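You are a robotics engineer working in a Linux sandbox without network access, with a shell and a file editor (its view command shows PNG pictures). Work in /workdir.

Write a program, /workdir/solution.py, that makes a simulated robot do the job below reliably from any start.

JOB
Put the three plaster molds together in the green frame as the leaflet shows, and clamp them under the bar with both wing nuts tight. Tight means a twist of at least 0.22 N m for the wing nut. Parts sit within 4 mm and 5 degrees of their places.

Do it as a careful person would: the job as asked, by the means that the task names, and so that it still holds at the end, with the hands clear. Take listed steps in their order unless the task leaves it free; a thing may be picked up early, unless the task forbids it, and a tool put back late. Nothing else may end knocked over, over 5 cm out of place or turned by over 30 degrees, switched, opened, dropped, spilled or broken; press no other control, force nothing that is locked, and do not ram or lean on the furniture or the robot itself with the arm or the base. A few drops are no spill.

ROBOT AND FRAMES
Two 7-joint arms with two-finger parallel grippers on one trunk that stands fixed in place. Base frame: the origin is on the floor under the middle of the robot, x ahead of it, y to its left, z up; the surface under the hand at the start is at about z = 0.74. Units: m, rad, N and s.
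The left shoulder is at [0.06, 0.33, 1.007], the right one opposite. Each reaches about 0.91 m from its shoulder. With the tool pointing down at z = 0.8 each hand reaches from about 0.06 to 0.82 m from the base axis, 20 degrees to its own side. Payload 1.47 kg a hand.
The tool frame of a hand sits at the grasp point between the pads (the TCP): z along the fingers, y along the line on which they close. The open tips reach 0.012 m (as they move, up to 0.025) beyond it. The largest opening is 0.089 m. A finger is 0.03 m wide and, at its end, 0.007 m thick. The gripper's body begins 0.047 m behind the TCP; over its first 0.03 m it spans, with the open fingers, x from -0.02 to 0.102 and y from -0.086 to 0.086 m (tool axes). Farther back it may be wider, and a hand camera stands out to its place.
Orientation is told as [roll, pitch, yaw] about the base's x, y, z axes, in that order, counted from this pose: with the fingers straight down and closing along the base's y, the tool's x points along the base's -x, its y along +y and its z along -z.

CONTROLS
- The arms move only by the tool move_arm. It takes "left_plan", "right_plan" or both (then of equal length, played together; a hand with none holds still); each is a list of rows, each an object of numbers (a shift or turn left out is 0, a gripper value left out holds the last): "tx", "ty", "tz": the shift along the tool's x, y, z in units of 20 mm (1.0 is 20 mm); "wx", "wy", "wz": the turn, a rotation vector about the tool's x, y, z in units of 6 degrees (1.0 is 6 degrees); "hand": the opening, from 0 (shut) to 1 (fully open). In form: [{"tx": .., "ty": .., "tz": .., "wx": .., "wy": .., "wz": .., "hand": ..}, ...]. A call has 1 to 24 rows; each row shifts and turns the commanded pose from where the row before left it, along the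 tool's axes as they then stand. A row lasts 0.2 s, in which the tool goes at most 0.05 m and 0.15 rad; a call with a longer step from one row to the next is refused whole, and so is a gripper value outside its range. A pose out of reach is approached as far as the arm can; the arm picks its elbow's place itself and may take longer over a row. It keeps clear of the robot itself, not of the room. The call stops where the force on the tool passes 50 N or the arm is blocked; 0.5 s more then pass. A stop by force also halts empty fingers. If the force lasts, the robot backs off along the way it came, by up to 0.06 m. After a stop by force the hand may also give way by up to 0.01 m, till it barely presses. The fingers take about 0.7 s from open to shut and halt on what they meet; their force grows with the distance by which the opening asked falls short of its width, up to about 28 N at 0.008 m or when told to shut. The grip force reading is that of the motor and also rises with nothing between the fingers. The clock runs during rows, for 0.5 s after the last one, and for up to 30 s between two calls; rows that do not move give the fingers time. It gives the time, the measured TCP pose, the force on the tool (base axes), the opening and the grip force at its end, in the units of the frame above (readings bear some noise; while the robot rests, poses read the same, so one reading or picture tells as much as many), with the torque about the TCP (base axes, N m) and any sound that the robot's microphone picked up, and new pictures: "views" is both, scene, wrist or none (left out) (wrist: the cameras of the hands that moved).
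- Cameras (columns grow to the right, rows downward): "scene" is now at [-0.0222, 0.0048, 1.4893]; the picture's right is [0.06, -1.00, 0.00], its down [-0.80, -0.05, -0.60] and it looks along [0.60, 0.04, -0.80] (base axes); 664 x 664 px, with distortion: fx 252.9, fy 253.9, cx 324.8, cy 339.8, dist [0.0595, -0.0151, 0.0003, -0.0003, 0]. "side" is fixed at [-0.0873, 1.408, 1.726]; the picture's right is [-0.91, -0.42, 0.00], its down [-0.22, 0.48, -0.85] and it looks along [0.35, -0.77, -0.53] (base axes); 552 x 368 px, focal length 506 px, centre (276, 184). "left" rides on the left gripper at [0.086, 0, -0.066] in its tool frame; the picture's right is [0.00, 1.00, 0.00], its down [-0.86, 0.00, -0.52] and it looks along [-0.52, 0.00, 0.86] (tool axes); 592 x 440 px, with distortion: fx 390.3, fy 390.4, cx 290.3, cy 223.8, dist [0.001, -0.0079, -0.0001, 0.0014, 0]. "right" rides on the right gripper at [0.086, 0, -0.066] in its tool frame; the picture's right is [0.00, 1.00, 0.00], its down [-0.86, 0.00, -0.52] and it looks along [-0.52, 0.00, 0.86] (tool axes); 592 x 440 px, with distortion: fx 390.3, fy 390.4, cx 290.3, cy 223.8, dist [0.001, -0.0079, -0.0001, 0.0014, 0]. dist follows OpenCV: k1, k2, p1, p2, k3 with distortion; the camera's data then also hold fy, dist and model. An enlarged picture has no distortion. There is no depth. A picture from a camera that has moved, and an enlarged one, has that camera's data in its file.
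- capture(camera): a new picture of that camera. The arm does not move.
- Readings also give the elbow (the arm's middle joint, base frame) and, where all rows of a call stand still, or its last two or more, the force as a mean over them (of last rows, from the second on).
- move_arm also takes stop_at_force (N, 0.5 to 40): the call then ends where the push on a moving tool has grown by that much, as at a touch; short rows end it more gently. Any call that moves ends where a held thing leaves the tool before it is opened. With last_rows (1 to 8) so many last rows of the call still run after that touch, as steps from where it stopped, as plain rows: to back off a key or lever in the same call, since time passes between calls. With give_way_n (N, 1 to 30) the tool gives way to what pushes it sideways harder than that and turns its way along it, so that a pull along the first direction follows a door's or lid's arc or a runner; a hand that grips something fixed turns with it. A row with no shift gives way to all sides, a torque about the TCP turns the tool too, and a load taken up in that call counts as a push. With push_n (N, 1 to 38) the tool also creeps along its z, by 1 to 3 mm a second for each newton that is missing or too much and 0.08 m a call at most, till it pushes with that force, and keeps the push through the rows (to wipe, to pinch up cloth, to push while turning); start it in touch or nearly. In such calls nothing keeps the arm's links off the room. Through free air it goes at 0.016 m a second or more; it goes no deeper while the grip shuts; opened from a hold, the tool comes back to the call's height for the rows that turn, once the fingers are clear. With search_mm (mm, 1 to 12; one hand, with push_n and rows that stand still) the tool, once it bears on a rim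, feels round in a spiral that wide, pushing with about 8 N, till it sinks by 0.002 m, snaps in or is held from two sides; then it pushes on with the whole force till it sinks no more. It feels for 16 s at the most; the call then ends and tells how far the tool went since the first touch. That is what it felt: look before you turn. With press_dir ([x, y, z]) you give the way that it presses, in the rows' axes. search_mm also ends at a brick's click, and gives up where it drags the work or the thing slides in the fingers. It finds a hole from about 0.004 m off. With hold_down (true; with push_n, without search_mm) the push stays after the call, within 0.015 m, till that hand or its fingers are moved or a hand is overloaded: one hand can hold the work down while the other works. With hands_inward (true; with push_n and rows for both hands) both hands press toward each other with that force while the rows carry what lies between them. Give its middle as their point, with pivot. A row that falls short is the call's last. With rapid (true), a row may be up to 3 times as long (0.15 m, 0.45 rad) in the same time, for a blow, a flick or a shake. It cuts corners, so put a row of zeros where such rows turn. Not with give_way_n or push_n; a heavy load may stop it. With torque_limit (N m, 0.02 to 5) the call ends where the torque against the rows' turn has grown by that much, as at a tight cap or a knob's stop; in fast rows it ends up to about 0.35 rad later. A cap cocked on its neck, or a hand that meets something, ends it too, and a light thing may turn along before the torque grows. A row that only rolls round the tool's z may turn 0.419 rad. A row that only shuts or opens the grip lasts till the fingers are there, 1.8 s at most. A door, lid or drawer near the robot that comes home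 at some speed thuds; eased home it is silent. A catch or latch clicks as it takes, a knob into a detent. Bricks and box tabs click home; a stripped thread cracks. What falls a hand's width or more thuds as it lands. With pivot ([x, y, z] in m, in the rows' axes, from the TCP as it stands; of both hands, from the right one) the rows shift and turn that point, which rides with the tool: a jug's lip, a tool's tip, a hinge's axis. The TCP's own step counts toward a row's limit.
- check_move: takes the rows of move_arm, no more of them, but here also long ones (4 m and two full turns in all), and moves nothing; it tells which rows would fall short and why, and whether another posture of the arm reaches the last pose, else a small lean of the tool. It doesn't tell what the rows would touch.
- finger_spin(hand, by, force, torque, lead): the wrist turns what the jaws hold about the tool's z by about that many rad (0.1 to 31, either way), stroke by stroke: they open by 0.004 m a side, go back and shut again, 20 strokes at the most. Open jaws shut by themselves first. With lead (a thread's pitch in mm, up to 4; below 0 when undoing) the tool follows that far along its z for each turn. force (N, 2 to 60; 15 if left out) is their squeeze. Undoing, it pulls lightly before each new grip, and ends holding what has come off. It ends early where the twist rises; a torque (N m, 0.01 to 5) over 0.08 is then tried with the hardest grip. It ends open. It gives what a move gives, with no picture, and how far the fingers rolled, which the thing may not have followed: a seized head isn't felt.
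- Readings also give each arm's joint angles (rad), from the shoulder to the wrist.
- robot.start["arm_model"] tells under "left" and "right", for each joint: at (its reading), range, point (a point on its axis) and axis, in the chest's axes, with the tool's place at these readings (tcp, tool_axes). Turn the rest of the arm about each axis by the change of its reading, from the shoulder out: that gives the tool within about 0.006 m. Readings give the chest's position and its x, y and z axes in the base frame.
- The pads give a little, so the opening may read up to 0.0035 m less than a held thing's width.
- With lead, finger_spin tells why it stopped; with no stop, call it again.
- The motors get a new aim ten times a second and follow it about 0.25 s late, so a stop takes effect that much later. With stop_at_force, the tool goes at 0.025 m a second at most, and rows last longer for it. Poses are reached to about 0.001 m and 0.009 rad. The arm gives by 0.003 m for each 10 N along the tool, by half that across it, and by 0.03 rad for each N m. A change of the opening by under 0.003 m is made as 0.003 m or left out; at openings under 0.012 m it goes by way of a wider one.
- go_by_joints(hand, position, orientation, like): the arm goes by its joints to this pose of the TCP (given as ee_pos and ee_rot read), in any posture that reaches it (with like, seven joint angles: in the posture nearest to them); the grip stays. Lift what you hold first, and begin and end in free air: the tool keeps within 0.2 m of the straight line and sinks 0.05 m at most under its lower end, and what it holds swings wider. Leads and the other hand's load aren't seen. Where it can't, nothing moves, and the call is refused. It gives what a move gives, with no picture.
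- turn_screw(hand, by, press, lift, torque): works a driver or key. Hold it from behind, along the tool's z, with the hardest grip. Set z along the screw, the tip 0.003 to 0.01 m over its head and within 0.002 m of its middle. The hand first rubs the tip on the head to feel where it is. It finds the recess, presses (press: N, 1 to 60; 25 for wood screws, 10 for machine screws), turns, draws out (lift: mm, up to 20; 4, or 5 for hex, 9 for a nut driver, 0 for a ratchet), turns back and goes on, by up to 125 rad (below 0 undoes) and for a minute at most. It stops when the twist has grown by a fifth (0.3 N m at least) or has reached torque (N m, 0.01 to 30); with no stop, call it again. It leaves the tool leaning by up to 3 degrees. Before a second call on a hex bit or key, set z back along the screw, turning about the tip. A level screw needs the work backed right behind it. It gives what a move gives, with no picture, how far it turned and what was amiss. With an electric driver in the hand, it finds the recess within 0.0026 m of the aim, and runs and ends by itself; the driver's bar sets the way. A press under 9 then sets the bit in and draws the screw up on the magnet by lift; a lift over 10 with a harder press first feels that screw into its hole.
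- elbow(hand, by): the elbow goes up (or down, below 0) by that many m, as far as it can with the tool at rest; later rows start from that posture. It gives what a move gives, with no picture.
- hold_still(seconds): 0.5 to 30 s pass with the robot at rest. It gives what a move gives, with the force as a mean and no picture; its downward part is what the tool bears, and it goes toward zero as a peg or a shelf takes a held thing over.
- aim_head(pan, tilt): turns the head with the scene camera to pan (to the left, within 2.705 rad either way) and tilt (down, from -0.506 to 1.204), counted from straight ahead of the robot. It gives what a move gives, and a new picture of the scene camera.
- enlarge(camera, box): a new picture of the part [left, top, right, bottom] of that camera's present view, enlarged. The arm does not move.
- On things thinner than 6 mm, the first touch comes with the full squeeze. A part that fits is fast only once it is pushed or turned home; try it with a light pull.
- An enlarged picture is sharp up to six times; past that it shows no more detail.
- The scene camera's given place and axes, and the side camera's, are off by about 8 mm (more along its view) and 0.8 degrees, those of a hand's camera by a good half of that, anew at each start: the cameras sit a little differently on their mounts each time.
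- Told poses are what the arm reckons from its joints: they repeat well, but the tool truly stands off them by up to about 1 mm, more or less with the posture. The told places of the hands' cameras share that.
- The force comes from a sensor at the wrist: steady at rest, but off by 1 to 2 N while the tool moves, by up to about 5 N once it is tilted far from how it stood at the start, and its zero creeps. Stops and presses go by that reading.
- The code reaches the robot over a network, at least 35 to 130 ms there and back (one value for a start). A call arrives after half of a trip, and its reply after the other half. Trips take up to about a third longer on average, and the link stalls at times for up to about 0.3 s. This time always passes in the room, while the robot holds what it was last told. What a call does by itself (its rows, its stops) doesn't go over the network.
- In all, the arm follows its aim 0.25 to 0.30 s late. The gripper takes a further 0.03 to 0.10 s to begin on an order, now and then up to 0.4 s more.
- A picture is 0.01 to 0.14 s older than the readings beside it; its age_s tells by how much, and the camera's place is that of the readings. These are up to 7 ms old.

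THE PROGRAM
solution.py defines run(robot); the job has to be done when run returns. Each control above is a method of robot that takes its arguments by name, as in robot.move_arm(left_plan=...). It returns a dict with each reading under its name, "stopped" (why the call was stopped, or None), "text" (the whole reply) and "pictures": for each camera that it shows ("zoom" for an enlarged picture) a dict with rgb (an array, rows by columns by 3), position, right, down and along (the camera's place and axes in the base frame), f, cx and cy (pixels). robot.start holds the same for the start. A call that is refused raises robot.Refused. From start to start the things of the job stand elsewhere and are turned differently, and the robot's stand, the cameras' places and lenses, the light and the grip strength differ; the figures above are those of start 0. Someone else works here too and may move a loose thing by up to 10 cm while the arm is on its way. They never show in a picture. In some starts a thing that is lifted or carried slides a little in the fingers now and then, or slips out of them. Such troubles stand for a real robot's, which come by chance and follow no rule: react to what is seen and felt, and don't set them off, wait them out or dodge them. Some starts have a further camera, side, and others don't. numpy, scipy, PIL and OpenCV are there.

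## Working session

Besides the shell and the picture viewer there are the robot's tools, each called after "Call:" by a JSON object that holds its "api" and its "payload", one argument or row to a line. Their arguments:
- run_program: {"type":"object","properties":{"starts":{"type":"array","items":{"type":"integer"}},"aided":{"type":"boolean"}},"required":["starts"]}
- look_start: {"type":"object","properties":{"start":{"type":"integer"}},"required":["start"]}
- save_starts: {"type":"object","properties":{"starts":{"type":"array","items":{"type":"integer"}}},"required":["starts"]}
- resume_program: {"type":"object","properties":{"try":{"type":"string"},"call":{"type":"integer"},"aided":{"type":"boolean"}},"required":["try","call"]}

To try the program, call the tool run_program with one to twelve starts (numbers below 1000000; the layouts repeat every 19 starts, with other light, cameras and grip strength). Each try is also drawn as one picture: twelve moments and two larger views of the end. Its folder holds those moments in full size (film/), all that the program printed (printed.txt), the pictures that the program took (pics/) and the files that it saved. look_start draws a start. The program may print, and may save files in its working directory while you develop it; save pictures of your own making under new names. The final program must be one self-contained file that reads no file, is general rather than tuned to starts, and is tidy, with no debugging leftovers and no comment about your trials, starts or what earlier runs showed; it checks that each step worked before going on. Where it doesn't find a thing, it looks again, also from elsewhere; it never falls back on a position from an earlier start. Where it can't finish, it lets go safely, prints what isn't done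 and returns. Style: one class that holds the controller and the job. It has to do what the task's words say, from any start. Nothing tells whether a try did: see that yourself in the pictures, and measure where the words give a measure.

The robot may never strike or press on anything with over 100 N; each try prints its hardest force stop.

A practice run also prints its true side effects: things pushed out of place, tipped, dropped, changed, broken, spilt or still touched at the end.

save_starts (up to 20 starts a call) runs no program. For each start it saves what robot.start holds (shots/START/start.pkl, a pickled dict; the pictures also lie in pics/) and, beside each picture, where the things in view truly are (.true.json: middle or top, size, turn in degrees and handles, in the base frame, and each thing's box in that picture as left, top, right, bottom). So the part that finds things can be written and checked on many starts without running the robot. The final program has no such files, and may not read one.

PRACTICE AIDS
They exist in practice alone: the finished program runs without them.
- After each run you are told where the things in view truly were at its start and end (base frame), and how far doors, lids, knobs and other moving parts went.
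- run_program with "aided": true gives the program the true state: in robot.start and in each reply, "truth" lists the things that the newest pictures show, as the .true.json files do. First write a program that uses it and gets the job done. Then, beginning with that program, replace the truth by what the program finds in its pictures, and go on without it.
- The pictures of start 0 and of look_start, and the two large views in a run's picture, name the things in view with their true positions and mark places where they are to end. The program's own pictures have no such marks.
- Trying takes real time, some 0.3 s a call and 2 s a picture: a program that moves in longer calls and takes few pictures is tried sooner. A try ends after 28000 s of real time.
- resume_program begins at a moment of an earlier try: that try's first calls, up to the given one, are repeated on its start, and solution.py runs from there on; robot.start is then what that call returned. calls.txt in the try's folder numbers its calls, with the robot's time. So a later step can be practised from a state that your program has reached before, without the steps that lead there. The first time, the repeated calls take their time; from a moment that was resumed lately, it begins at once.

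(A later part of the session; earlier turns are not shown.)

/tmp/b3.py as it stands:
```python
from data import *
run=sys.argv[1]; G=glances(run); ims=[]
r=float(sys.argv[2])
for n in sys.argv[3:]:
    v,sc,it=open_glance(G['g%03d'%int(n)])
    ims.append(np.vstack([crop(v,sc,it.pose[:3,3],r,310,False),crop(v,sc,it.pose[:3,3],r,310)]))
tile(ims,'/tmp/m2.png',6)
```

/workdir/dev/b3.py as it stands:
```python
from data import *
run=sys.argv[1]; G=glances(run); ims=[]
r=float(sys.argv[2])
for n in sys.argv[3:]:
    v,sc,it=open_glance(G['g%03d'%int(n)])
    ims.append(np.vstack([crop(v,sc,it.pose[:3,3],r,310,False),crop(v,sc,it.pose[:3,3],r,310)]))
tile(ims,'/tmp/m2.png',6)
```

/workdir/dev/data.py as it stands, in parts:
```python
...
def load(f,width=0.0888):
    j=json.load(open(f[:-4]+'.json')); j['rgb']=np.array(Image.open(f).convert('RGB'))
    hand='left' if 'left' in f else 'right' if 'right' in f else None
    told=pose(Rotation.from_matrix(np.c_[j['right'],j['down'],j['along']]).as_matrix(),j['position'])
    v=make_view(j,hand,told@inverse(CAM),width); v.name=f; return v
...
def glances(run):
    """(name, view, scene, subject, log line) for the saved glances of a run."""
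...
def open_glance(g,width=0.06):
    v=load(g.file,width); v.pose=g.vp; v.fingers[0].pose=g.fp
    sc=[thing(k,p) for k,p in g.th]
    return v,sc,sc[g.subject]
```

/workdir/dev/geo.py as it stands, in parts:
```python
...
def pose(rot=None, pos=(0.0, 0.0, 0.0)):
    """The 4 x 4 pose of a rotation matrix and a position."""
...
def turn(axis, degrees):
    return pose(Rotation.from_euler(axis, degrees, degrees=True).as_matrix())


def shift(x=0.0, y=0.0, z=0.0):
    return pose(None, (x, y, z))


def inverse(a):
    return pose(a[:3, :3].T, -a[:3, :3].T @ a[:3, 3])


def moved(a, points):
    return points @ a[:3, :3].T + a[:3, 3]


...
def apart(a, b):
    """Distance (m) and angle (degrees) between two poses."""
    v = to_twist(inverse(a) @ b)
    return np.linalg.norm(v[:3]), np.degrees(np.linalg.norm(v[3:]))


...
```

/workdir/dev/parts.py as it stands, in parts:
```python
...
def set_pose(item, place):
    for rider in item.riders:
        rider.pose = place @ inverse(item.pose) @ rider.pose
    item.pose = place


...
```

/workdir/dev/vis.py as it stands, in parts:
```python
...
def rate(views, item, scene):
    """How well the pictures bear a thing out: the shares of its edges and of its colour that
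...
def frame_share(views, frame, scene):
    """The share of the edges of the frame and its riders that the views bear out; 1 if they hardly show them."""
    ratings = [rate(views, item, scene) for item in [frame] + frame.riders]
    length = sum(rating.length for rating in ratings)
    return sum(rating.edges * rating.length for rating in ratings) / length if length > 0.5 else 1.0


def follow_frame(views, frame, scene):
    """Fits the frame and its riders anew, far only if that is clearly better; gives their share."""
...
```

```bash
cd /workdir/dev; cat > /tmp/r1.py <<'EOF'
from data import *
import collections
out,ch=pickle.load(open('/workdir/runs/020_start3/reach.pkl','rb')); ch=Record(**ch)
print(ch.points, ch.axes, ch.at)
c=collections.Counter(re.sub(r'[-\d.]+','#',re.sub(r'row [\d, ]+','row ',t))[:150] for *_,t in out)
for k,v in c.most_common(12): print(v,k)
for g,j,room,pts,t in out:
    if 'every' not in t: print(g[:3,3],g[:3,2],np.degrees(j).round(),'%.2f'%room,'w',pts[4],pts[5],pts[6],re.sub(r'left hand would fall short: |the arm ','',t)[:110])
EOF
./py /tmp/r1.py | cut -c1-260 | head -70
```

```text
[[0.06 0.33 1.01]
 [0.06 0.33 1.01]
 [0.   0.38 1.29]
 [0.05 0.36 1.3 ]
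 [0.36 0.21 1.25]
 [0.36 0.21 1.25]
 [0.43 0.17 1.15]] [[ 0.    0.   -1.  ]
 [ 0.62  0.78  0.  ]
 [ 0.2  -0.16 -0.97]
 [ 0.42  0.91 -0.06]
 [-0.83  0.41  0.38]
 [ 0.44  0.9  -0.  ]
 [ 0.    0.    1.  ]] [ 0.67 -0.26 -0.25  2.21 -0.07  1.18 -2.68]
370 every row is in reach
30 left hand would fall short: row (row : the arm is stretched; short by # m and # rad; another posture of the arm reaches the last pose)
15 left hand would fall short: row (row : the arm would meet the other arm; short by # m and # rad; no clear posture reaches the last pose from here; it 
2 left hand would fall short: row (row : the arm would meet the robot's body; short by # m and # rad; no clear posture reaches the last pose from here; 
2 left hand would fall short: row (row : the arm would meet the other arm; short by # m and # rad; another posture of the arm reaches the last pose)
1 left hand would fall short: row (row : the arm is stretched; short by # m and # rad; no clear posture reaches the last pose from here; it does with th
[0.23 0.21 0.79] [ 0.76  0.35 -0.54] [ 83.  -4.   3. 172. -63.  61. -12.] 0.05 w [0.07 0.15 0.98] [0.07 0.15 0.98] [0.12 0.16 0.87] row 16 (row 16: would meet the robot's body; short by 0.004 m and 0.0 rad; no clear posture reaches the last p
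[ 0.25 -0.09  0.81] [ 0.55  0.45 -0.7 ] [ 86.  29.  -4. 110. -38.  73. 143.] 0.30 w [ 0.12 -0.14  1.03] [ 0.12 -0.14  1.03] [ 0.17 -0.15  0.92] row 14, 15, 16 (row 14: would meet the other arm; short by 0.011 m and 0.017 rad; no clear posture reaches the
[ 0.27 -0.14  0.78] [ 0.57  0.17 -0.8 ] [ 85.  29.  -7. 115. -45.  50. -51.] 0.73 w [ 0.15 -0.11  1.01] [ 0.15 -0.11  1.01] [ 0.19 -0.17  0.9 ] row 15, 16 (row 15: would meet the other arm; short by 0.041 m and 0.0 rad; no clear posture reaches the last 
[ 0.25 -0.15  0.88] [ 0.71  0.57 -0.43] [ 92.  45.  -4.  81. -44. 100. 138.] 0.39 w [ 0.06 -0.24  1.04] [ 0.06 -0.24  1.04] [ 0.14 -0.24  0.95] row 14, 15, 16 (row 14: would meet the other arm; short by 0.048 m and 0.122 rad; no clear posture reaches the
[0.23 0.13 0.78] [ 0.52  0.73 -0.44] [ 84.  23.  -3. 138. -39.  78. -14.] 0.66 w [ 0.11 -0.02  0.96] [ 0.11 -0.02  0.96] [0.16 0.02 0.85] row 16 (row 16: would meet the robot's body; short by 0.021 m and 0.0 rad; no clear posture reaches the last p
[ 0.22 -0.08  0.85] [ 0.62  0.32 -0.72] [ 91.  18.  -4. 119. -41.  70. 138.] 0.39 w [ 0.08 -0.1   1.07] [ 0.08 -0.1   1.07] [ 0.13 -0.13  0.96] row 15, 16 (row 15: would meet the other arm; short by 0.045 m and 0.0 rad; no clear posture reaches the last 
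[ 0.24 -0.18  0.78] [ 0.43  0.34 -0.84] [ 85.  40.  -4.  93. -28.  68. -44.] 1.03 w [ 0.13 -0.2   1.02] [ 0.13 -0.2   1.02] [ 0.17 -0.23  0.91] row 14, 15, 16 (row 14: would meet the other arm; short by 0.015 m and 0.035 rad; no clear posture reaches the
[ 0.27 -0.14  0.78] [ 0.46  0.78 -0.42] [ 86.  69.  -5.  53. -32. 111. 145.] 0.28 w [ 0.13 -0.29  0.94] [ 0.13 -0.29  0.94] [ 0.2  -0.26  0.84] row 14, 15, 16 (row 14: would meet the other arm; short by 0.037 m and 0.105 rad; no clear posture reaches the
[ 0.35 -0.15  0.84] [ 0.81  0.16 -0.56] [ 84.  30.  -9. 111. -65.  60. -47.] 0.89 w [ 0.17 -0.13  1.02] [ 0.17 -0.13  1.02] [ 0.23 -0.17  0.92] row 15, 16 (row 15: would meet the other arm; short by 0.018 m and 0.0 rad; no clear posture reaches the last 
[ 0.23 -0.16  0.82] [ 0.75  0.51 -0.42] [ 96.  50.  -5.  84. -44.  94. -38.] 1.01 w [ 0.04 -0.23  0.98] [ 0.04 -0.23  0.98] [ 0.11 -0.23  0.88] row 14, 15, 16 (row 14: would meet the other arm; short by 0.092 m and 0.244 rad; no clear posture reaches the
[0.24 0.02 0.78] [ 0.49  0.74 -0.46] [ 85.  35.  -3. 114. -35.  86. 159.] 0.03 w [ 0.12 -0.12  0.96] [ 0.12 -0.12  0.96] [ 0.17 -0.09  0.85] row 14 (row 14: would meet the other arm; short by 0.004 m and 0.017 rad; another posture of reaches the last 
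[ 0.24 -0.21  0.8 ] [ 0.74  0.01 -0.67] [ 94.  35.  -9. 106. -57.  54. 128.] 0.57 w [ 0.09 -0.16  1.01] [ 0.09 -0.16  1.01] [ 0.13 -0.22  0.91] row 14, 15, 16 (row 14: would meet the other arm; short by 0.073 m and 0.105 rad; no clear posture reaches the
[ 0.23 -0.14  0.87] [ 0.74  0.55 -0.39] [ 95.  45.  -4.  86. -45. 100. -39.] 1.05 w [ 0.04 -0.22  1.02] [ 0.04 -0.22  1.02] [ 0.12 -0.22  0.93] row 14, 15, 16 (row 14: would meet the other arm; short by 0.074 m and 0.209 rad; no clear posture reaches the
[ 0.23 -0.15  0.79] [ 0.36  0.16 -0.92] [ 83.  26.  -4. 113. -28.  49. -58.] 0.70 w [ 0.15 -0.12  1.04] [ 0.15 -0.12  1.04] [ 0.17 -0.18  0.93] row 16 (row 16: would meet the other arm; short by 0.045 m and 0.0 rad; no clear posture reaches the last pose
[ 0.31 -0.19  0.82] [ 0.61  0.29 -0.74] [ 83.  39.  -6.  93. -41.  66. 127.] 0.59 w [ 0.17 -0.19  1.03] [ 0.17 -0.19  1.03] [ 0.22 -0.23  0.93] row 15, 16 (row 15: would meet the other arm; short by 0.008 m and 0.0 rad; no clear posture reaches the last 
[ 0.32 -0.22  0.83] [ 0.87 -0.02 -0.49] [ 90.  37. -10. 104. -72.  57. -47.] 0.85 w [ 0.13 -0.16  1.  ] [ 0.13 -0.16  1.  ] [ 0.19 -0.22  0.9 ] row 14, 15, 16 (row 14: would meet the other arm; short by 0.059 m and 0.157 rad; no clear posture reaches the
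[ 0.32 -0.13  0.89] [ 0.69  0.59 -0.42] [ 86.  42.  -5.  85. -48.  97. -44.] 1.04 w [ 0.13 -0.22  1.04] [ 0.13 -0.22  1.04] [ 0.21 -0.22  0.95] row 15, 16 (row 15: would meet the other arm; short by 0.036 m and 0.0 rad; no clear posture reaches the last 
[ 0.27 -0.03  0.87] [ 0.61  0.65 -0.45] [ 87.  29.  -3. 108. -41.  93. 148.] 0.22 w [ 0.11 -0.14  1.04] [ 0.11 -0.14  1.04] [ 0.17 -0.13  0.94] row 14, 15, 16 (row 14: would meet the other arm; short by 0.012 m and 0.035 rad; no clear posture reaches the
[ 0.38 -0.16  0.82] [ 0.75  0.54 -0.39] [ 83.  54.  -7.  78. -53.  88. 135.] 0.45 w [ 0.18 -0.23  0.97] [ 0.18 -0.23  0.97] [ 0.27 -0.24  0.88] row 15, 16 (row 15: would meet the other arm; short by 0.048 m and 0.0 rad; another posture of reaches the las
[ 0.57 -0.11  0.92] [ 0.24  0.38 -0.89] [ 52.  59.  -6.  38. -21.  91. 108.] 0.21 w [ 0.46 -0.15  1.15] [ 0.46 -0.15  1.15] [ 0.54 -0.17  1.05] row 14, 15 (row 14: is stretched; short by 0.027 m and 0.052 rad; another posture of reaches the last pose)
[ 0.56 -0.16  0.9 ] [ 0.17  0.09 -0.98] [49. 52. -2. 51. -9. 74. 77.] 0.44 w [ 0.47 -0.13  1.14] [ 0.47 -0.13  1.14] [ 0.54 -0.18  1.05] row 14 (row 14: is stretched; short by 0.012 m and 0.0 rad; another posture of reaches the last pose)
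[ 0.52 -0.07  0.94] [-0.49 -0.11 -0.87] [ 31.  56.   5.  38.  18. 107.  49.] 0.21 w [ 0.58 -0.    1.18] [ 0.58 -0.    1.18] [ 0.59 -0.06  1.07] row 14, 15 (row 14: is stretched; short by 0.035 m and 0.035 rad; another posture of reaches the last pose)
[ 0.47 -0.05  0.89] [-0.18  0.62 -0.76] [ 52.  66.  -6.  30. -13. 121. -28.] 0.08 w [ 0.46 -0.16  1.12] [ 0.46 -0.16  1.12] [ 0.49 -0.14  1.  ] row 14, 15 (row 14: is stretched; short by 0.024 m and 0.07 rad; another posture of reaches the last pose)
[0.68 0.01 0.94] [ 0.28  0.47 -0.84] [ 41.  56.  -7.  42. -28.  86.  99.] 0.28 w [ 0.55 -0.05  1.16] [ 0.55 -0.05  1.16] [ 0.64 -0.06  1.07] row 14 (row 14: is stretched; short by 0.023 m and 0.052 rad; another posture of reaches the last pose)
[0.64 0.47 0.89] [-0.25 -0.48 -0.84] [-24.  54.   3.  49.  18. 101.  41.] 0.41 w [0.63 0.56 1.13] [0.63 0.56 1.13] [0.68 0.54 1.02] row 14 (row 14: is stretched; short by 0.01 m and 0.035 rad; another posture of reaches the last pose)
[0.61 0.16 0.93] [-0.44 -0.16 -0.88] [ 10.  46.   2.  56.  13. 102.  31.] 0.52 w [0.65 0.22 1.18] [0.65 0.22 1.18] [0.67 0.19 1.06] row 14 (row 14: is stretched; short by 0.009 m and 0.017 rad; another posture of reaches the last pose)
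[ 0.51 -0.21  0.89] [-0.04 -0.06 -1.  ] [ 48.  56.   1.  47.   4.  77. 103.] 0.37 w [ 0.47 -0.13  1.13] [ 0.47 -0.13  1.13] [ 0.52 -0.2   1.04] row 14 (row 14: is stretched; short by 0.017 m and 0.017 rad; another posture of reaches the last pose)
[ 0.5  -0.16  0.94] [ 0.02  0.06 -1.  ] [ 50.  44.  -1.  59.  -3.  79. 120.] 0.58 w [ 0.44 -0.12  1.19] [ 0.44 -0.12  1.19] [ 0.49 -0.17  1.09] row 14 (row 14: is stretched; short by 0.007 m and 0.017 rad; another posture of reaches the last pose)
[ 0.56 -0.06  0.91] [ 0.42  0.79 -0.45] [ 61.  69. -11.  37. -46. 105. 116.] 0.20 w [ 0.41 -0.21  1.05] [ 0.41 -0.21  1.05] [ 0.5  -0.18  0.98] row 14 (row 14: is stretched; short by 0.004 m and 0.017 rad; another posture of reaches the last pose)
[ 0.47 -0.1   0.85] [-0.38  0.18 -0.91] [42. 56.  1. 51.  6. 97. 17.] 0.43 w [ 0.52 -0.09  1.1 ] [ 0.52 -0.09  1.1 ] [ 0.53 -0.12  0.98] row 14 (row 14: is stretched; short by 0.004 m and 0.0 rad; another posture of reaches the last pose)
[ 0.53 -0.22  0.92] [-0.09 -0.2  -0.98] [ 45.  57.   3.  41.  10.  78. 110.] 0.26 w [ 0.5  -0.12  1.16] [ 0.5  -0.12  1.16] [ 0.54 -0.19  1.07] row 14, 15 (row 14: is stretched; short by 0.03 m and 0.052 rad; another posture of reaches the last pose)
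[ 0.6  -0.    0.93] [ 0.05  0.42 -0.91] [ 41.  50.  -3.  51. -18.  93. 123.] 0.43 w [ 0.53 -0.06  1.17] [ 0.53 -0.06  1.17] [ 0.59 -0.07  1.06] row 14 (row 14: is stretched; short by 0.015 m and 0.035 rad; another posture of reaches the last pose)
[ 0.47 -0.09  0.91] [-0.49  0.1  -0.87] [ 38.  59.   3.  37.  12. 110.  31.] 0.20 w [ 0.55 -0.06  1.16] [ 0.55 -0.06  1.16] [ 0.55 -0.1   1.04] row 14, 15 (row 14: is stretched; short by 0.03 m and 0.035 rad; another posture of reaches the last pose)
[ 0.61 -0.16  0.93] [ 0.14 -0.11 -0.98] [42. 55. -0. 43. -1. 71.  3.] 0.29 w [ 0.52 -0.08  1.16] [ 0.52 -0.08  1.16] [ 0.59 -0.14  1.08] row 14, 15 (row 14: is stretched; short by 0.029 m and 0.035 rad; another posture of reaches the last pose)
[0.61 0.16 0.85] [-0.64 -0.58 -0.5 ] [  -3.   76.   12.   31.   32.  117. -130.] 0.08 w [0.71 0.33 1.01] [0.71 0.33 1.01] [0.7  0.25 0.92] row 14 (row 14: is stretched; short by 0.007 m and 0.035 rad; another posture of reaches the last pose)
[ 0.6  -0.11  0.85] [-0.01  0.   -1.  ] [39. 59.  0. 47.  0. 75. 23.] 0.37 w [ 0.55 -0.07  1.1 ] [ 0.55 -0.07  1.1 ] [ 0.61 -0.11  1.  ] row 14 (row 14: is stretched; short by 0.01 m and 0.0 rad; another posture of reaches the last pose)
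[0.54 0.4  0.95] [-0.69 -0.39 -0.62] [-17.  56.   3.  43.  13. 132.  20.] 0.30 w [0.66 0.5  1.15] [0.66 0.5  1.15] [0.64 0.46 1.04] row 14 (row 14: is stretched; short by 0.018 m and 0.07 rad; another posture of reaches the last pose)
[0.68 0.48 0.85] [-0.25 -0.3  -0.92] [ -20.   70.    6.   26.    7.  104. -146.] 0.00 w [0.67 0.53 1.1 ] [0.67 0.53 1.1 ] [0.71 0.52 0.99] row 14, 15 (row 14: is stretched; short by 0.026 m and 0.122 rad; no clear posture reaches the last pose from 
[ 0.52 -0.13  0.85] [ 0.13  0.41 -0.9 ] [ 55.  59.  -4.  47. -17.  89. 127.] 0.37 w [ 0.44 -0.17  1.09] [ 0.44 -0.17  1.09] [ 0.5  -0.19  0.98] row 14 (row 14: is stretched; short by 0.007 m and 0.017 rad; another posture of reaches the last pose)
[0.56 0.14 0.94] [-0.34  0.62 -0.71] [ 33.  53.  -4.  46. -21. 118. 144.] 0.28 w [0.59 0.01 1.16] [0.59 0.01 1.16] [0.61 0.05 1.05] row 14 (row 14: is stretched; short by 0.016 m and 0.087 rad; another posture of reaches the last pose)
[0.53 0.19 0.94] [-0.81 -0.15 -0.57] [   6.   61.    5.   36.   18.  135. -153.] 0.14 w [0.69 0.25 1.14] [0.69 0.25 1.14] [0.65 0.21 1.03] row 14, 15 (row 14: is stretched; short by 0.024 m and 0.192 rad; another posture of reaches the last pose)
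[ 0.55 -0.1   0.91] [-0.4  -0.2  -0.89] [31. 62.  6. 32. 18. 99. 62.] 0.11 w [ 0.59 -0.01  1.15] [ 0.59 -0.01  1.15] [ 0.61 -0.07  1.04] row 14, 15 (row 14: is stretched; short by 0.034 m and 0.035 rad; another posture of reaches the last pose)
[0.52 0.37 0.83] [-0.88 -0.02 -0.47] [ -3.  72.  -1.  35.  -2. 134.  -3.] 0.17 w [0.7  0.37 1.02] [0.7  0.37 1.02] [0.65 0.37 0.9 ] row 14 (row 14: is stretched; short by 0.005 m and 0.017 rad; another posture of reaches the last pose)
[0.62 0.44 0.89] [-0.36 -0.63 -0.69] [-26.  69.  10.  29.  22. 119.  45.] 0.05 w [0.65 0.59 1.1 ] [0.65 0.59 1.1 ] [0.68 0.53 1.  ] row 14 (row 14: is stretched; short by 0.021 m and 0.07 rad; another posture of reaches the last pose)
[ 0.53 -0.08  0.91] [-0.46 -0.16 -0.87] [  30.   53.    4.   48.   20.   97. -128.] 0.39 w [0.58 0.   1.15] [0.58 0.   1.15] [ 0.6  -0.05  1.04] row 14 (row 14: is stretched; short by 0.016 m and 0.07 rad; another posture of reaches the last pose)
[0.61 0.13 0.93] [-0.04  0.91 -0.41] [ 44.  73. -17.  27. -39. 119. 117.] 0.03 w [ 0.55 -0.09  1.06] [ 0.55 -0.09  1.06] [ 0.62 -0.01  0.99] row 14, 15 (row 14: is stretched; short by 0.014 m and 0.052 rad; another posture of reaches the last pose)
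[0.58 0.49 0.93] [-0.61  0.22 -0.76] [ -6.  52.  -3.  48. -17. 115. -31.] 0.39 w [0.67 0.41 1.16] [0.67 0.41 1.16] [0.67 0.45 1.05] row 14 (row 14: is stretched; short by 0.014 m and 0.035 rad; another posture of reaches the last pose)
[ 0.62 -0.02  0.86] [-0.34 -0.19 -0.92] [24. 64.  5. 37. 15. 92. 55.] 0.20 w [0.64 0.06 1.1 ] [0.64 0.06 1.1 ] [0.67 0.01 0.99] row 14, 15 (row 14: is stretched; short by 0.02 m and 0.017 rad; another posture of reaches the last pose)
[0.51 0.19 0.94] [-0.9  -0.16 -0.41] [  5.  64.   7.  36.  22. 141.  30.] 0.18 w [0.69 0.26 1.1 ] [0.69 0.26 1.1 ] [0.64 0.21 1.  ] row 14 (row 14: is stretched; short by 0.018 m and 0.052 rad; another posture of reaches the last pose)
[0.68 0.02 0.82] [ 0.05  0.24 -0.97] [ 32.  61.  -3.  47. -11.  77. 113.] 0.36 w [0.6  0.   1.07] [0.6  0.   1.07] [ 0.67 -0.02  0.97] row 14 (row 14: is stretched; short by 0.004 m and 0.017 rad; another posture of reaches the last pose)
```

```bash
cd /workdir/runs; awk '/DRAW/{p=1} p' 016_start3/log.txt | grep -v "^STATE\|twist\|regrip" | cut -c1-170; cd ../dev; ./py b3.py ../runs/016_start3 0.11 121 122 123 124 125 127
```

```text
DRAW nut [459.9, 149.7, 895.3] yaw 139.9 tilt 0.2 right 0.1 t 1683.8
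  frame 0.62 0.62 frame [460.5, 0.4, 752.0] yaw -89.9 tilt 0.0
  glance  nut [460.4, 150.6, 895.9] yaw 139.8 tilt 0.4 e0.86 c0.81 l0.23 moved [ 0.5  0.9  0.6 -0.3  0.4 -0.1] dz 0.0
  saved g122
  depths [-6.8, -6.8, -6.8]
  width 0.0039 0.0033 [ 0.4 -0.5 -0. ]
  stop stopped in row 5 (right hand): the torque grew by the amount asked [-1.6 -0.2  0.1] [-0.02  0.05 -0.07]
DRAW nut [460.2, -148.3, 895.1] yaw 39.9 tilt 1.6 left 0.12 t 1745.1
  off 2.6 0.15
  frame 0.33 0.58 frame [462.6, -1.2, 752.0] yaw -89.9 tilt 0.0
  glance  nut [461.3, -151.1, 895.5] yaw 39.4 tilt 1.5 e0.85 c0.86 l0.26 moved [ 1.1 -2.7  0.4  0.3  0.6 -0.5] dz 0.0
  saved g123
  depths [-6.5, -6.5, -6.5]
  width 0.0039 0.0033 [-0.2 -0.9 -0.1]
  stop stopped in row 4 (left hand): the torque grew by the amount asked [-0.7 -0.6  1. ] [ 0.1   0.01 -0.09]
DRAW nut [462.0, 148.7, 895.5] yaw -174.4 tilt 0.1 right 0.2 t 1840.3
  off 2.9 0.27
  elbow right 0.006 0.0 [ 26.  36.  39.  66. -22.  84.  55.] [43. 32. 10. 67. -5. 82. 47.] [ 0.23 -0.21  1.22] [0.0005 0.    ] 1.3 None
  frame 0.29 0.74 frame [460.8, -0.1, 752.0] yaw -89.8 tilt 0.0
  glance  nut [460.7, 150.0, 895.6] yaw -174.4 tilt 0.2 e0.90 c0.83 l0.26 moved [-1.3  1.4  0.1 -0.4 -0.1 -0. ] dz 0.0
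  saved g124
  depths [-7.0, -7.0, -7.0]
  width 0.0039 0.0033 [ 0.3 -0.1 -0.5]
  stop stopped in row 11 (right hand): the torque grew by the amount asked [ 0.2 -0.5  0.5] [ 0.13  0.11 -0.12]
DRAW nut [459.7, -148.7, 894.9] yaw -169.6 tilt 1.6 left 0.32 t 1878.8
  elbow right 0.018 0.002 [ 15. -51. -23. 127. -18. 101.  -4.] [-15. -45.  -8. 128.  -6.  96. -21.] [-0.12 -0.4   1.23] [0.0003 0.    ] 1.4 None
  elbow left 0.013 0.002 [ 20.  41.  52.  66. -33.  87.  77.] [ 35.  33.  25.  67. -15.  83.  69.] [0.25 0.22 1.21] [0.0008 0.    ] 1.4 None
  frame 0.33 0.33 frame [461.4, -0.1, 752.0] yaw -89.9 tilt 0.0
  glance  nut [462.3, -151.1, 894.9] yaw -170.1 tilt 1.0 e0.86 c0.85 l0.24 moved [ 2.6 -2.4 -0.  -0.8  0.2 -0.5] dz 0.0
  saved g125
LOOK FOR [ 0.46  -0.149  0.895] [] t 1901.3
  frame 0.57 0.57 frame [461.3, 0.0, 752.0] yaw -89.8 tilt 0.0
  frame 0.37 0.37 frame [461.9, 0.0, 752.0] yaw -90.1 tilt 0.0
  glance  nut [462.2, -151.0, 894.9] yaw -170.3 tilt 1.1 e0.88 c0.84 l0.24 moved [ 2.  -2.5 -0.1 -0.7  0.1 -0.6] dz 0.0
  saved g126
LOOK FOR [ 0.46  -0.149  0.895] [] t 1942.5
  frame 0.57 0.57 frame [461.3, 0.2, 752.0] yaw -89.9 tilt 0.0
  elbow right 0.007 0.006 [ -0. -47. -16. 128. -12.  98. -13.] [ -3. -46. -15. 128. -10.  98. -15.] [-0.12 -0.34  1.24] [0.0001 0.    ] 1.0 None
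  frame 0.37 0.37 frame [461.9, 0.0, 752.0] yaw -90.1 tilt 0.0
  glance  nut [462.2, -151.2, 894.7] yaw -170.0 tilt 1.1 e0.84 c0.85 l0.23 moved [ 2.2 -2.8 -0.2 -0.8  0.1 -0.3] dz 0.0
  saved g127
LOOK FOR [ 0.46  -0.149  0.895] [] t 1984.0
  frame 0.57 0.57 frame [461.4, 0.0, 752.0] yaw -89.8 tilt 0.0
  elbow right 0.009 0.006 [  4. -48. -18. 127. -13.  99. -10.] [ -2. -47. -15. 128. -11.  98. -14.] [-0.12 -0.36  1.24] [0.0004 0.128 ] 1.0 None
END t 2015.5
```

View /tmp/m2.png

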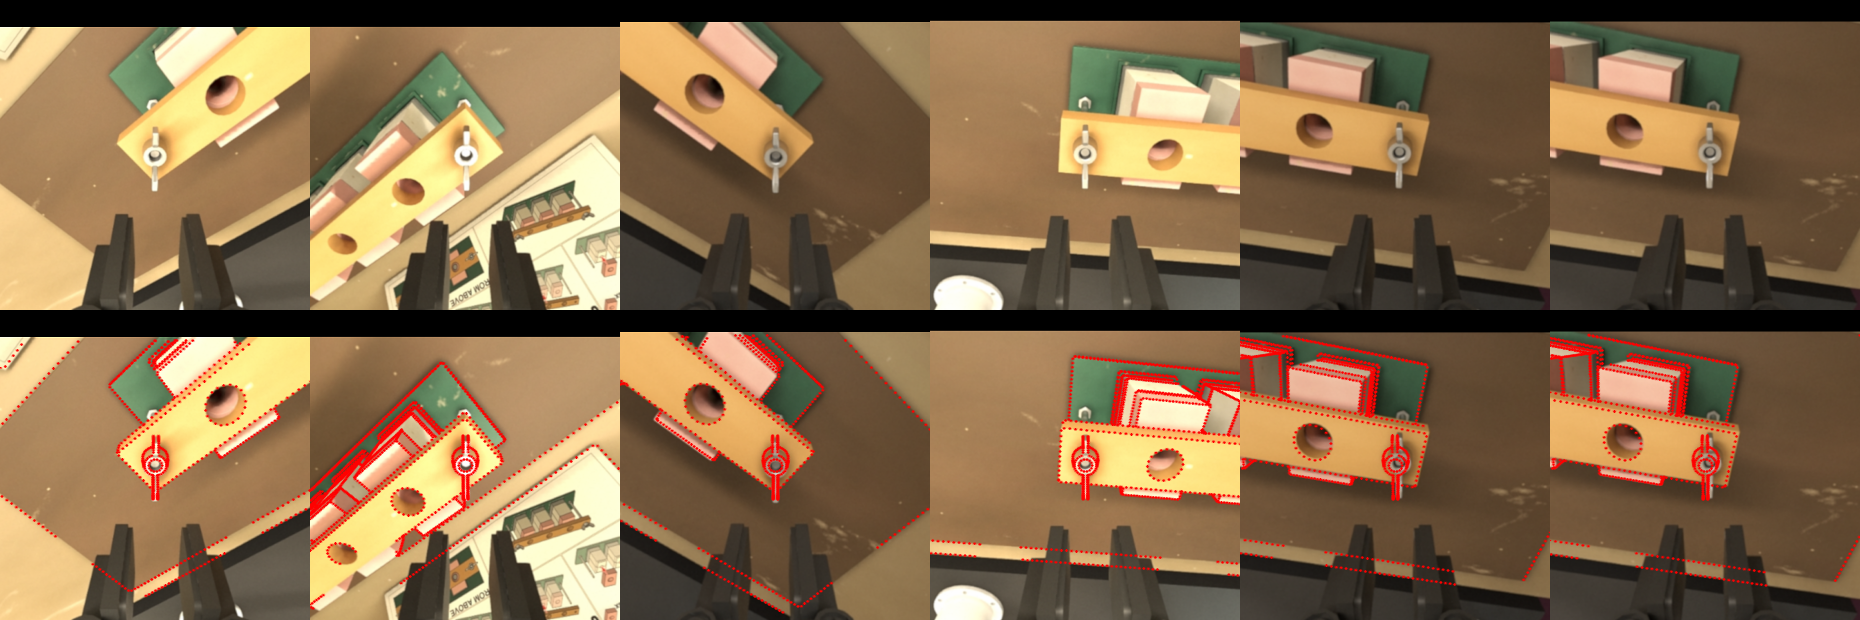

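```bash
cd /workdir/dev; cat > /tmp/f1.py <<'EOF'
from data import *
rng=np.random.default_rng(0)
def prep(g):
    v,sc,it=open_glance(g,0.052 if 'held' in g.line and 'nut' not in g.line else 0.02 if 'nut' in g.line else 0.066)
    fr=sc[0]
    fr.riders=[t for t in sc[1:] if t.kind in('foot','half','collar','bar','nut') and not (t is it and 'held' in g.line) and (np.abs(moved(inverse(fr.pose),t.pose[:3,3])[:2])<(0.16,0.03)).all()]
    return v,sc,it,fr
def shares(v,fr,sc):
    r=rate([v],fr,sc)
    return frame_share([v],fr,sc), r.edges, r.length
for run in ('016_start2','016_start3'):
    G=glances('/workdir/runs/'+run)
    for n,g in list(G.items())[::2]:
        v,sc,it,fr=prep(g)
        if not (np.abs(moved(inverse(fr.pose), it.pose[:3, 3])[:2]) < (0.27, 0.16)).all(): continue
        a=shares(v,fr,sc); p0=fr.pose; res=[]
        for k in range(3):
            ang=rng.uniform(0,6.28); d=rng.uniform(0.015,0.09)
            set_pose(fr,shift(d*np.cos(ang),d*np.sin(ang))@p0@turn('z',rng.uniform(-10,10)*(k>1)))
            follow_frame([v],fr,sc); res.append('%.2f/%.2f/%.1f(%d)'%(*shares(v,fr,sc),apart(fr.pose,p0)[0]*1000))
        print(run[-1],n,it.kind,'%.2f/%.2f/%.1f'%a,'|',*res)
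EOF
time ./py /tmp/f1.py
```

```text
2 g003 foot 0.68/0.61/3.0 | 0.15/0.14/3.1(34) 0.14/0.11/1.4(75) 0.14/0.13/2.7(69)
2 g005 foot 0.71/0.69/1.1 | 0.17/0.17/0.9(75) 0.15/0.13/1.2(17) 0.17/0.18/1.4(79)
2 g009 foot 0.73/0.78/1.1 | 0.36/0.36/0.8(47) 1.00/0.15/0.5(65) 0.17/0.16/0.9(43)
2 g011 half 0.74/0.69/0.9 | 0.14/0.16/1.3(66) 0.23/0.22/0.6(43) 0.27/0.24/0.6(54)
2 g013 half 0.75/0.67/1.9 | 0.12/0.15/1.8(81) 0.18/0.16/2.5(58) 0.16/0.14/2.2(40)
2 g015 half 0.77/0.82/1.5 | 0.17/0.10/1.5(31) 0.17/0.14/1.0(77) 0.24/0.26/1.2(80)
2 g017 half 0.68/0.64/1.1 | 0.19/0.19/0.8(26) 0.18/0.13/1.3(32) 0.17/0.16/0.8(30)
2 g019 half 0.75/0.70/1.6 | 0.15/0.17/1.8(37) 0.18/0.11/1.4(85) 0.18/0.14/1.4(61)
2 g021 half 0.65/0.59/1.7 | 0.17/0.16/1.8(86) 0.16/0.12/2.0(61) 0.15/0.14/0.9(49)
2 g023 half 0.69/0.52/1.4 | 0.22/0.19/1.9(54) 0.15/0.11/2.2(70) 0.21/0.23/0.8(23)
2 g025 half 0.64/0.55/1.3 | 0.30/0.32/0.5(87) 0.14/0.11/0.5(88) 0.16/0.11/0.7(87)
2 g027 half 0.64/0.45/1.2 | 0.19/0.07/0.4(51) 0.21/0.12/0.5(84) 0.15/0.13/1.6(48)
2 g029 half 0.47/0.45/0.7 | 0.08/0.04/0.5(69) 0.11/0.09/0.5(69) 0.18/0.13/0.9(53)
2 g031 half 0.66/0.39/0.7 | 0.16/0.11/0.4(78) 0.21/0.21/1.6(47) 0.15/0.10/2.0(34)
2 g033 collar 0.57/0.54/1.4 | 0.08/0.01/1.4(31) 0.11/0.10/0.8(58) 0.10/0.04/1.6(57)
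2 g037 collar 0.63/0.43/2.2 | 0.10/0.12/2.4(76) 0.11/0.11/0.8(42) 0.07/0.06/2.4(78)
2 g039 collar 0.57/0.48/1.1 | 0.08/0.02/0.2(83) 0.07/0.07/1.1(45) 0.13/0.09/1.4(42)
2 g041 bar 0.50/0.52/0.9 | 0.12/0.08/1.3(35) 0.13/0.12/0.8(24) 0.05/0.06/0.8(43)
2 g043 bar 1.00/0.00/0.0 | 0.09/0.00/0.2(88) 1.00/0.00/0.0(35) 0.07/0.09/0.1(53)
2 g049 nut 0.52/0.60/0.8 | 0.14/0.17/1.0(38) 0.14/0.13/1.4(75) 0.11/0.11/1.3(84)
2 g051 nut 0.68/0.39/0.4 | 0.16/0.07/0.5(33) 0.13/0.10/1.3(68) 0.13/0.16/0.9(83)
2 g053 nut 0.69/0.39/0.5 | 0.12/0.08/0.9(29) 0.16/0.17/0.8(21) 0.24/0.25/0.6(15)
2 g055 nut 0.69/0.41/0.5 | 0.11/0.13/0.2(59) 1.00/0.05/0.1(65) 0.12/0.13/1.2(60)
2 g057 nut 0.67/0.36/0.5 | 1.00/0.23/0.1(52) 0.14/0.11/0.2(44) 0.19/0.13/0.9(21)
2 g059 nut 0.56/0.56/0.6 | 0.14/0.10/0.8(50) 0.11/0.11/0.8(83) 0.12/0.12/0.6(20)
2 g061 nut 0.52/0.60/0.9 | 0.10/0.06/0.7(52) 0.14/0.09/1.0(38) 0.11/0.11/0.6(52)
2 g063 nut 0.75/0.68/0.4 | 1.00/0.08/0.1(58) 0.16/0.12/0.7(51) 1.00/0.06/0.1(87)
2 g065 nut 0.71/0.61/0.5 | 0.08/0.07/1.3(75) 0.12/0.11/1.7(83) 0.16/0.14/0.7(43)
2 g067 nut 0.68/0.57/0.5 | 1.00/0.09/0.1(73) 0.10/0.10/1.3(81) 0.12/0.12/1.3(74)
2 g069 nut 0.70/0.60/0.5 | 0.08/0.10/0.6(74) 0.16/0.17/0.8(46) 0.12/0.10/0.4(45)
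2 g071 nut 0.52/0.55/0.9 | 0.15/0.13/1.1(78) 0.12/0.07/1.0(76) 0.13/0.11/0.9(46)
2 g073 nut 0.74/0.62/0.5 | 0.17/0.12/0.1(52) 0.23/0.00/0.1(51) 0.16/0.18/1.0(36)
2 g075 nut 0.72/0.57/0.5 | 0.18/0.20/0.8(21) 1.00/0.15/0.1(54) 0.12/0.12/1.0(58)
2 g077 nut 0.74/0.63/0.5 | 0.14/0.05/0.2(66) 0.11/0.04/0.1(58) 0.15/0.15/1.1(57)
2 g079 nut 0.62/0.48/1.8 | 0.14/0.07/0.4(75) 0.18/0.15/1.8(27) 0.24/0.28/1.6(48)
2 g081 nut 1.00/0.56/0.4 | 1.00/0.00/0.0(69) 1.00/0.00/0.0(79) 0.03/0.03/0.7(82)
2 g083 nut 0.50/0.55/1.3 | 0.18/0.18/1.2(39) 0.21/0.19/1.2(42) 0.12/0.14/0.9(29)
2 g085 nut 0.52/0.54/0.6 | 0.17/0.19/0.8(27) 0.27/0.28/0.6(56) 0.18/0.20/0.6(15)
2 g087 nut 0.57/0.56/0.9 | 0.12/0.15/1.7(64) 0.15/0.07/0.5(32) 0.13/0.10/1.3(89)
2 g089 nut 0.71/0.50/0.9 | 0.16/0.11/0.5(59) 0.14/0.09/0.6(38) 0.15/0.18/0.8(40)
2 g091 nut 0.70/0.37/0.3 | 0.17/0.29/0.1(58) 0.37/0.26/0.6(20) 0.15/0.26/0.5(29)
2 g093 nut 0.69/0.56/1.0 | 0.14/0.12/0.6(48) 0.16/0.18/0.6(71) 0.22/0.22/0.8(21)
3 g003 foot 0.66/0.59/2.9 | 0.15/0.13/2.5(47) 0.15/0.13/2.0(85) 0.12/0.13/1.8(76)
3 g005 foot 0.69/0.67/1.5 | 0.13/0.10/0.8(76) 0.16/0.16/0.8(72) 0.08/0.08/0.7(76)
3 g007 foot 0.77/0.70/1.9 | 0.34/0.40/1.8(21) 0.13/0.16/2.4(29) 0.20/0.15/1.5(15)
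3 g009 foot 0.68/0.65/1.1 | 0.14/0.16/0.9(34) 0.13/0.13/0.6(58) 0.20/0.18/1.3(89)
3 g011 foot 0.77/0.76/1.1 | 0.22/0.23/0.8(77) 0.11/0.11/0.7(62) 0.16/0.14/0.9(32)
3 g013 foot 0.76/0.77/1.1 | 0.14/0.14/0.7(58) 0.14/0.11/1.3(72) 0.20/0.20/1.1(45)
3 g015 foot 0.77/0.79/1.0 | 0.21/0.19/1.2(58) 0.17/0.12/0.7(49) 0.10/0.10/0.7(66)
3 g017 foot 0.79/0.68/1.7 | 0.19/0.17/1.3(87) 0.10/0.10/1.6(78) 0.17/0.19/1.7(34)
3 g019 foot 0.77/0.77/1.0 | 0.08/0.07/1.2(77) 0.14/0.08/0.5(57) 0.07/0.04/1.3(44)
3 g021 foot 0.83/0.77/1.7 | 0.08/0.06/1.1(82) 0.13/0.12/1.4(62) 0.12/0.14/2.0(29)
3 g023 foot 0.80/0.70/1.7 | 0.15/0.13/1.5(76) 0.11/0.09/0.9(56) 0.14/0.13/0.8(73)
3 g025 half 0.81/0.79/1.1 | 0.20/0.21/0.8(36) 0.15/0.19/0.7(58) 0.14/0.15/0.8(63)
3 g027 half 0.84/0.82/1.1 | 0.11/0.11/0.9(43) 0.16/0.16/1.0(40) 0.09/0.08/0.7(60)
3 g029 half 0.81/0.79/1.1 | 0.10/0.08/0.6(57) 0.09/0.07/0.4(78) 0.12/0.14/1.5(85)
3 g031 half 0.85/0.84/1.1 | 0.17/0.25/1.4(50) 0.07/0.04/0.9(81) 0.09/0.09/1.1(53)
3 g033 half 0.85/0.83/1.1 | 0.22/0.25/1.3(34) 0.07/0.05/0.4(73) 0.14/0.11/1.0(37)
3 g035 half 0.78/0.81/0.6 | 0.12/0.07/0.6(15) 1.00/0.37/0.2(61) 1.00/0.17/0.4(51)
3 g037 half 0.76/0.79/1.3 | 0.22/0.16/0.9(77) 0.14/0.16/1.7(30) 0.21/0.20/0.9(29)
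3 g039 half 0.75/0.74/1.3 | 0.09/0.01/1.2(38) 0.08/0.07/0.5(69) 0.15/0.19/1.4(70)
3 g041 half 0.74/0.73/1.3 | 0.08/0.03/1.3(48) 0.20/0.23/1.5(32) 0.14/0.18/1.4(79)
3 g043 half 0.67/0.62/1.2 | 0.05/0.04/1.1(58) 0.05/0.05/0.8(27) 0.15/0.14/1.0(21)
3 g045 half 0.63/0.49/1.5 | 0.10/0.09/2.4(75) 0.19/0.09/0.9(50) 0.14/0.15/1.1(31)
3 g047 half 0.64/0.43/1.2 | 0.06/0.04/0.8(46) 0.08/0.05/1.3(64) 0.08/0.07/1.0(58)
3 g049 half 0.65/0.50/1.4 | 0.18/0.21/0.5(58) 0.10/0.08/1.0(39) 0.11/0.08/1.6(82)
3 g051 half 0.60/0.64/0.5 | 0.13/0.04/0.7(51) 0.12/0.06/1.0(81) 1.00/0.08/0.1(69)
3 g053 half 0.67/0.62/0.5 | 0.13/0.12/2.1(66) 0.09/0.03/0.3(65) 0.13/0.02/0.6(46)
3 g061 half 0.60/0.65/0.6 | 0.10/0.04/0.7(47) 0.07/0.05/0.8(68) 0.06/0.08/0.5(70)
3 g063 half 0.59/0.66/0.6 | 0.08/0.06/1.1(25) 0.14/0.10/0.8(27) 0.09/0.06/0.8(83)
3 g065 half 0.63/0.57/1.2 | 0.15/0.15/0.9(85) 0.14/0.17/1.0(33) 0.13/0.17/1.5(49)
3 g067 half 0.61/0.62/0.9 | 0.18/0.07/1.0(24) 0.09/0.06/0.8(49) 0.11/0.10/2.0(74)
3 g069 half 0.59/0.66/0.7 | 0.11/0.08/1.3(43) 0.13/0.07/1.2(76) 0.09/0.08/0.6(81)
3 g071 half 1.00/0.00/0.0 | 1.00/0.00/0.0(36) 1.00/0.00/0.0(20) 1.00/0.00/0.0(24)
3 g073 half 0.66/0.64/1.2 | 0.10/0.12/1.0(33) 0.11/0.08/0.8(87) 0.26/0.25/1.2(17)
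3 g075 half 0.53/0.48/0.8 | 0.05/0.07/0.4(64) 0.08/0.07/1.7(74) 0.15/0.09/0.7(69)
3 g077 half 0.49/0.40/0.9 | 0.09/0.11/0.7(21) 0.08/0.05/0.6(81) 0.11/0.07/0.8(32)
3 g079 half 0.61/0.62/0.9 | 0.12/0.09/0.9(64) 0.14/0.14/1.0(48) 0.21/0.20/0.6(77)
3 g081 half 0.77/0.74/1.0 | 0.14/0.15/1.4(44) 0.11/0.05/0.8(84) 0.04/0.05/0.7(59)
3 g083 half 0.68/0.76/1.6 | 0.09/0.08/1.6(77) 0.18/0.11/1.4(68) 0.10/0.10/1.8(75)
3 g085 half 0.66/0.50/0.7 | 0.16/0.21/0.6(61) 0.07/0.05/1.0(27) 0.10/0.09/0.9(25)
3 g087 half 0.70/0.59/0.7 | 0.11/0.12/1.4(74) 0.11/0.03/1.5(57) 0.09/0.09/1.5(88)
3 g089 collar 0.66/0.61/1.4 | 0.11/0.02/0.6(73) 0.08/0.09/1.0(63) 0.19/0.15/0.3(89)
3 g093 collar 0.63/0.50/2.1 | 0.10/0.06/0.8(78) 0.17/0.15/1.9(73) 0.16/0.11/2.0(25)
3 g095 collar 0.51/0.46/1.4 | 0.19/0.12/0.5(39) 0.17/0.16/1.0(38) 0.07/0.05/0.6(83)
3 g097 bar 0.59/0.45/0.8 | 0.14/0.18/0.8(21) 0.15/0.19/0.8(29) 0.11/0.05/1.2(41)
3 g099 bar 0.74/0.45/0.3 | 0.07/0.04/0.5(30) 0.05/0.03/0.5(23) 0.11/0.05/0.4(15)
3 g101 nut 1.00/0.00/0.0 | 1.00/0.00/0.0(35) 1.00/0.00/0.0(41) 1.00/0.00/0.3(88)
3 g103 nut 1.00/0.41/0.4 | 1.00/0.00/0.0(64) 0.15/0.04/0.7(30) 1.00/0.00/0.0(89)
3 g107 nut 0.48/0.55/1.2 | 0.14/0.17/1.1(29) 0.25/0.25/1.2(20) 0.17/0.15/1.0(57)
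3 g111 nut 0.62/0.47/0.4 | 1.00/0.04/0.1(50) 0.08/0.00/0.1(42) 0.11/0.14/1.1(80)
3 g117 nut 0.44/0.46/0.9 | 0.11/0.10/0.8(58) 0.49/0.63/0.6(76) 0.17/0.20/0.8(24)
3 g119 nut 0.56/0.54/1.4 | 0.12/0.12/0.9(45) 0.19/0.22/1.0(31) 0.12/0.15/1.2(72)
3 g121 nut 0.79/0.67/0.3 | 0.09/0.02/0.7(29) 0.07/0.10/1.0(56) 0.09/0.08/0.7(18)
3 g123 nut 0.58/0.30/0.4 | 0.09/0.20/0.2(72) 0.18/0.23/0.4(15) 0.12/0.12/0.6(39)
3 g125 nut 0.33/0.47/1.0 | 0.19/0.10/0.1(62) 0.12/0.16/1.6(33) 0.09/0.08/1.6(52)
3 g127 nut 0.37/0.51/1.0 | 0.11/0.06/0.1(81) 0.09/0.11/1.4(48) 0.08/0.03/0.5(72)
real	1m11.300s
user	1m10.956s
sys	0m0.134s
```

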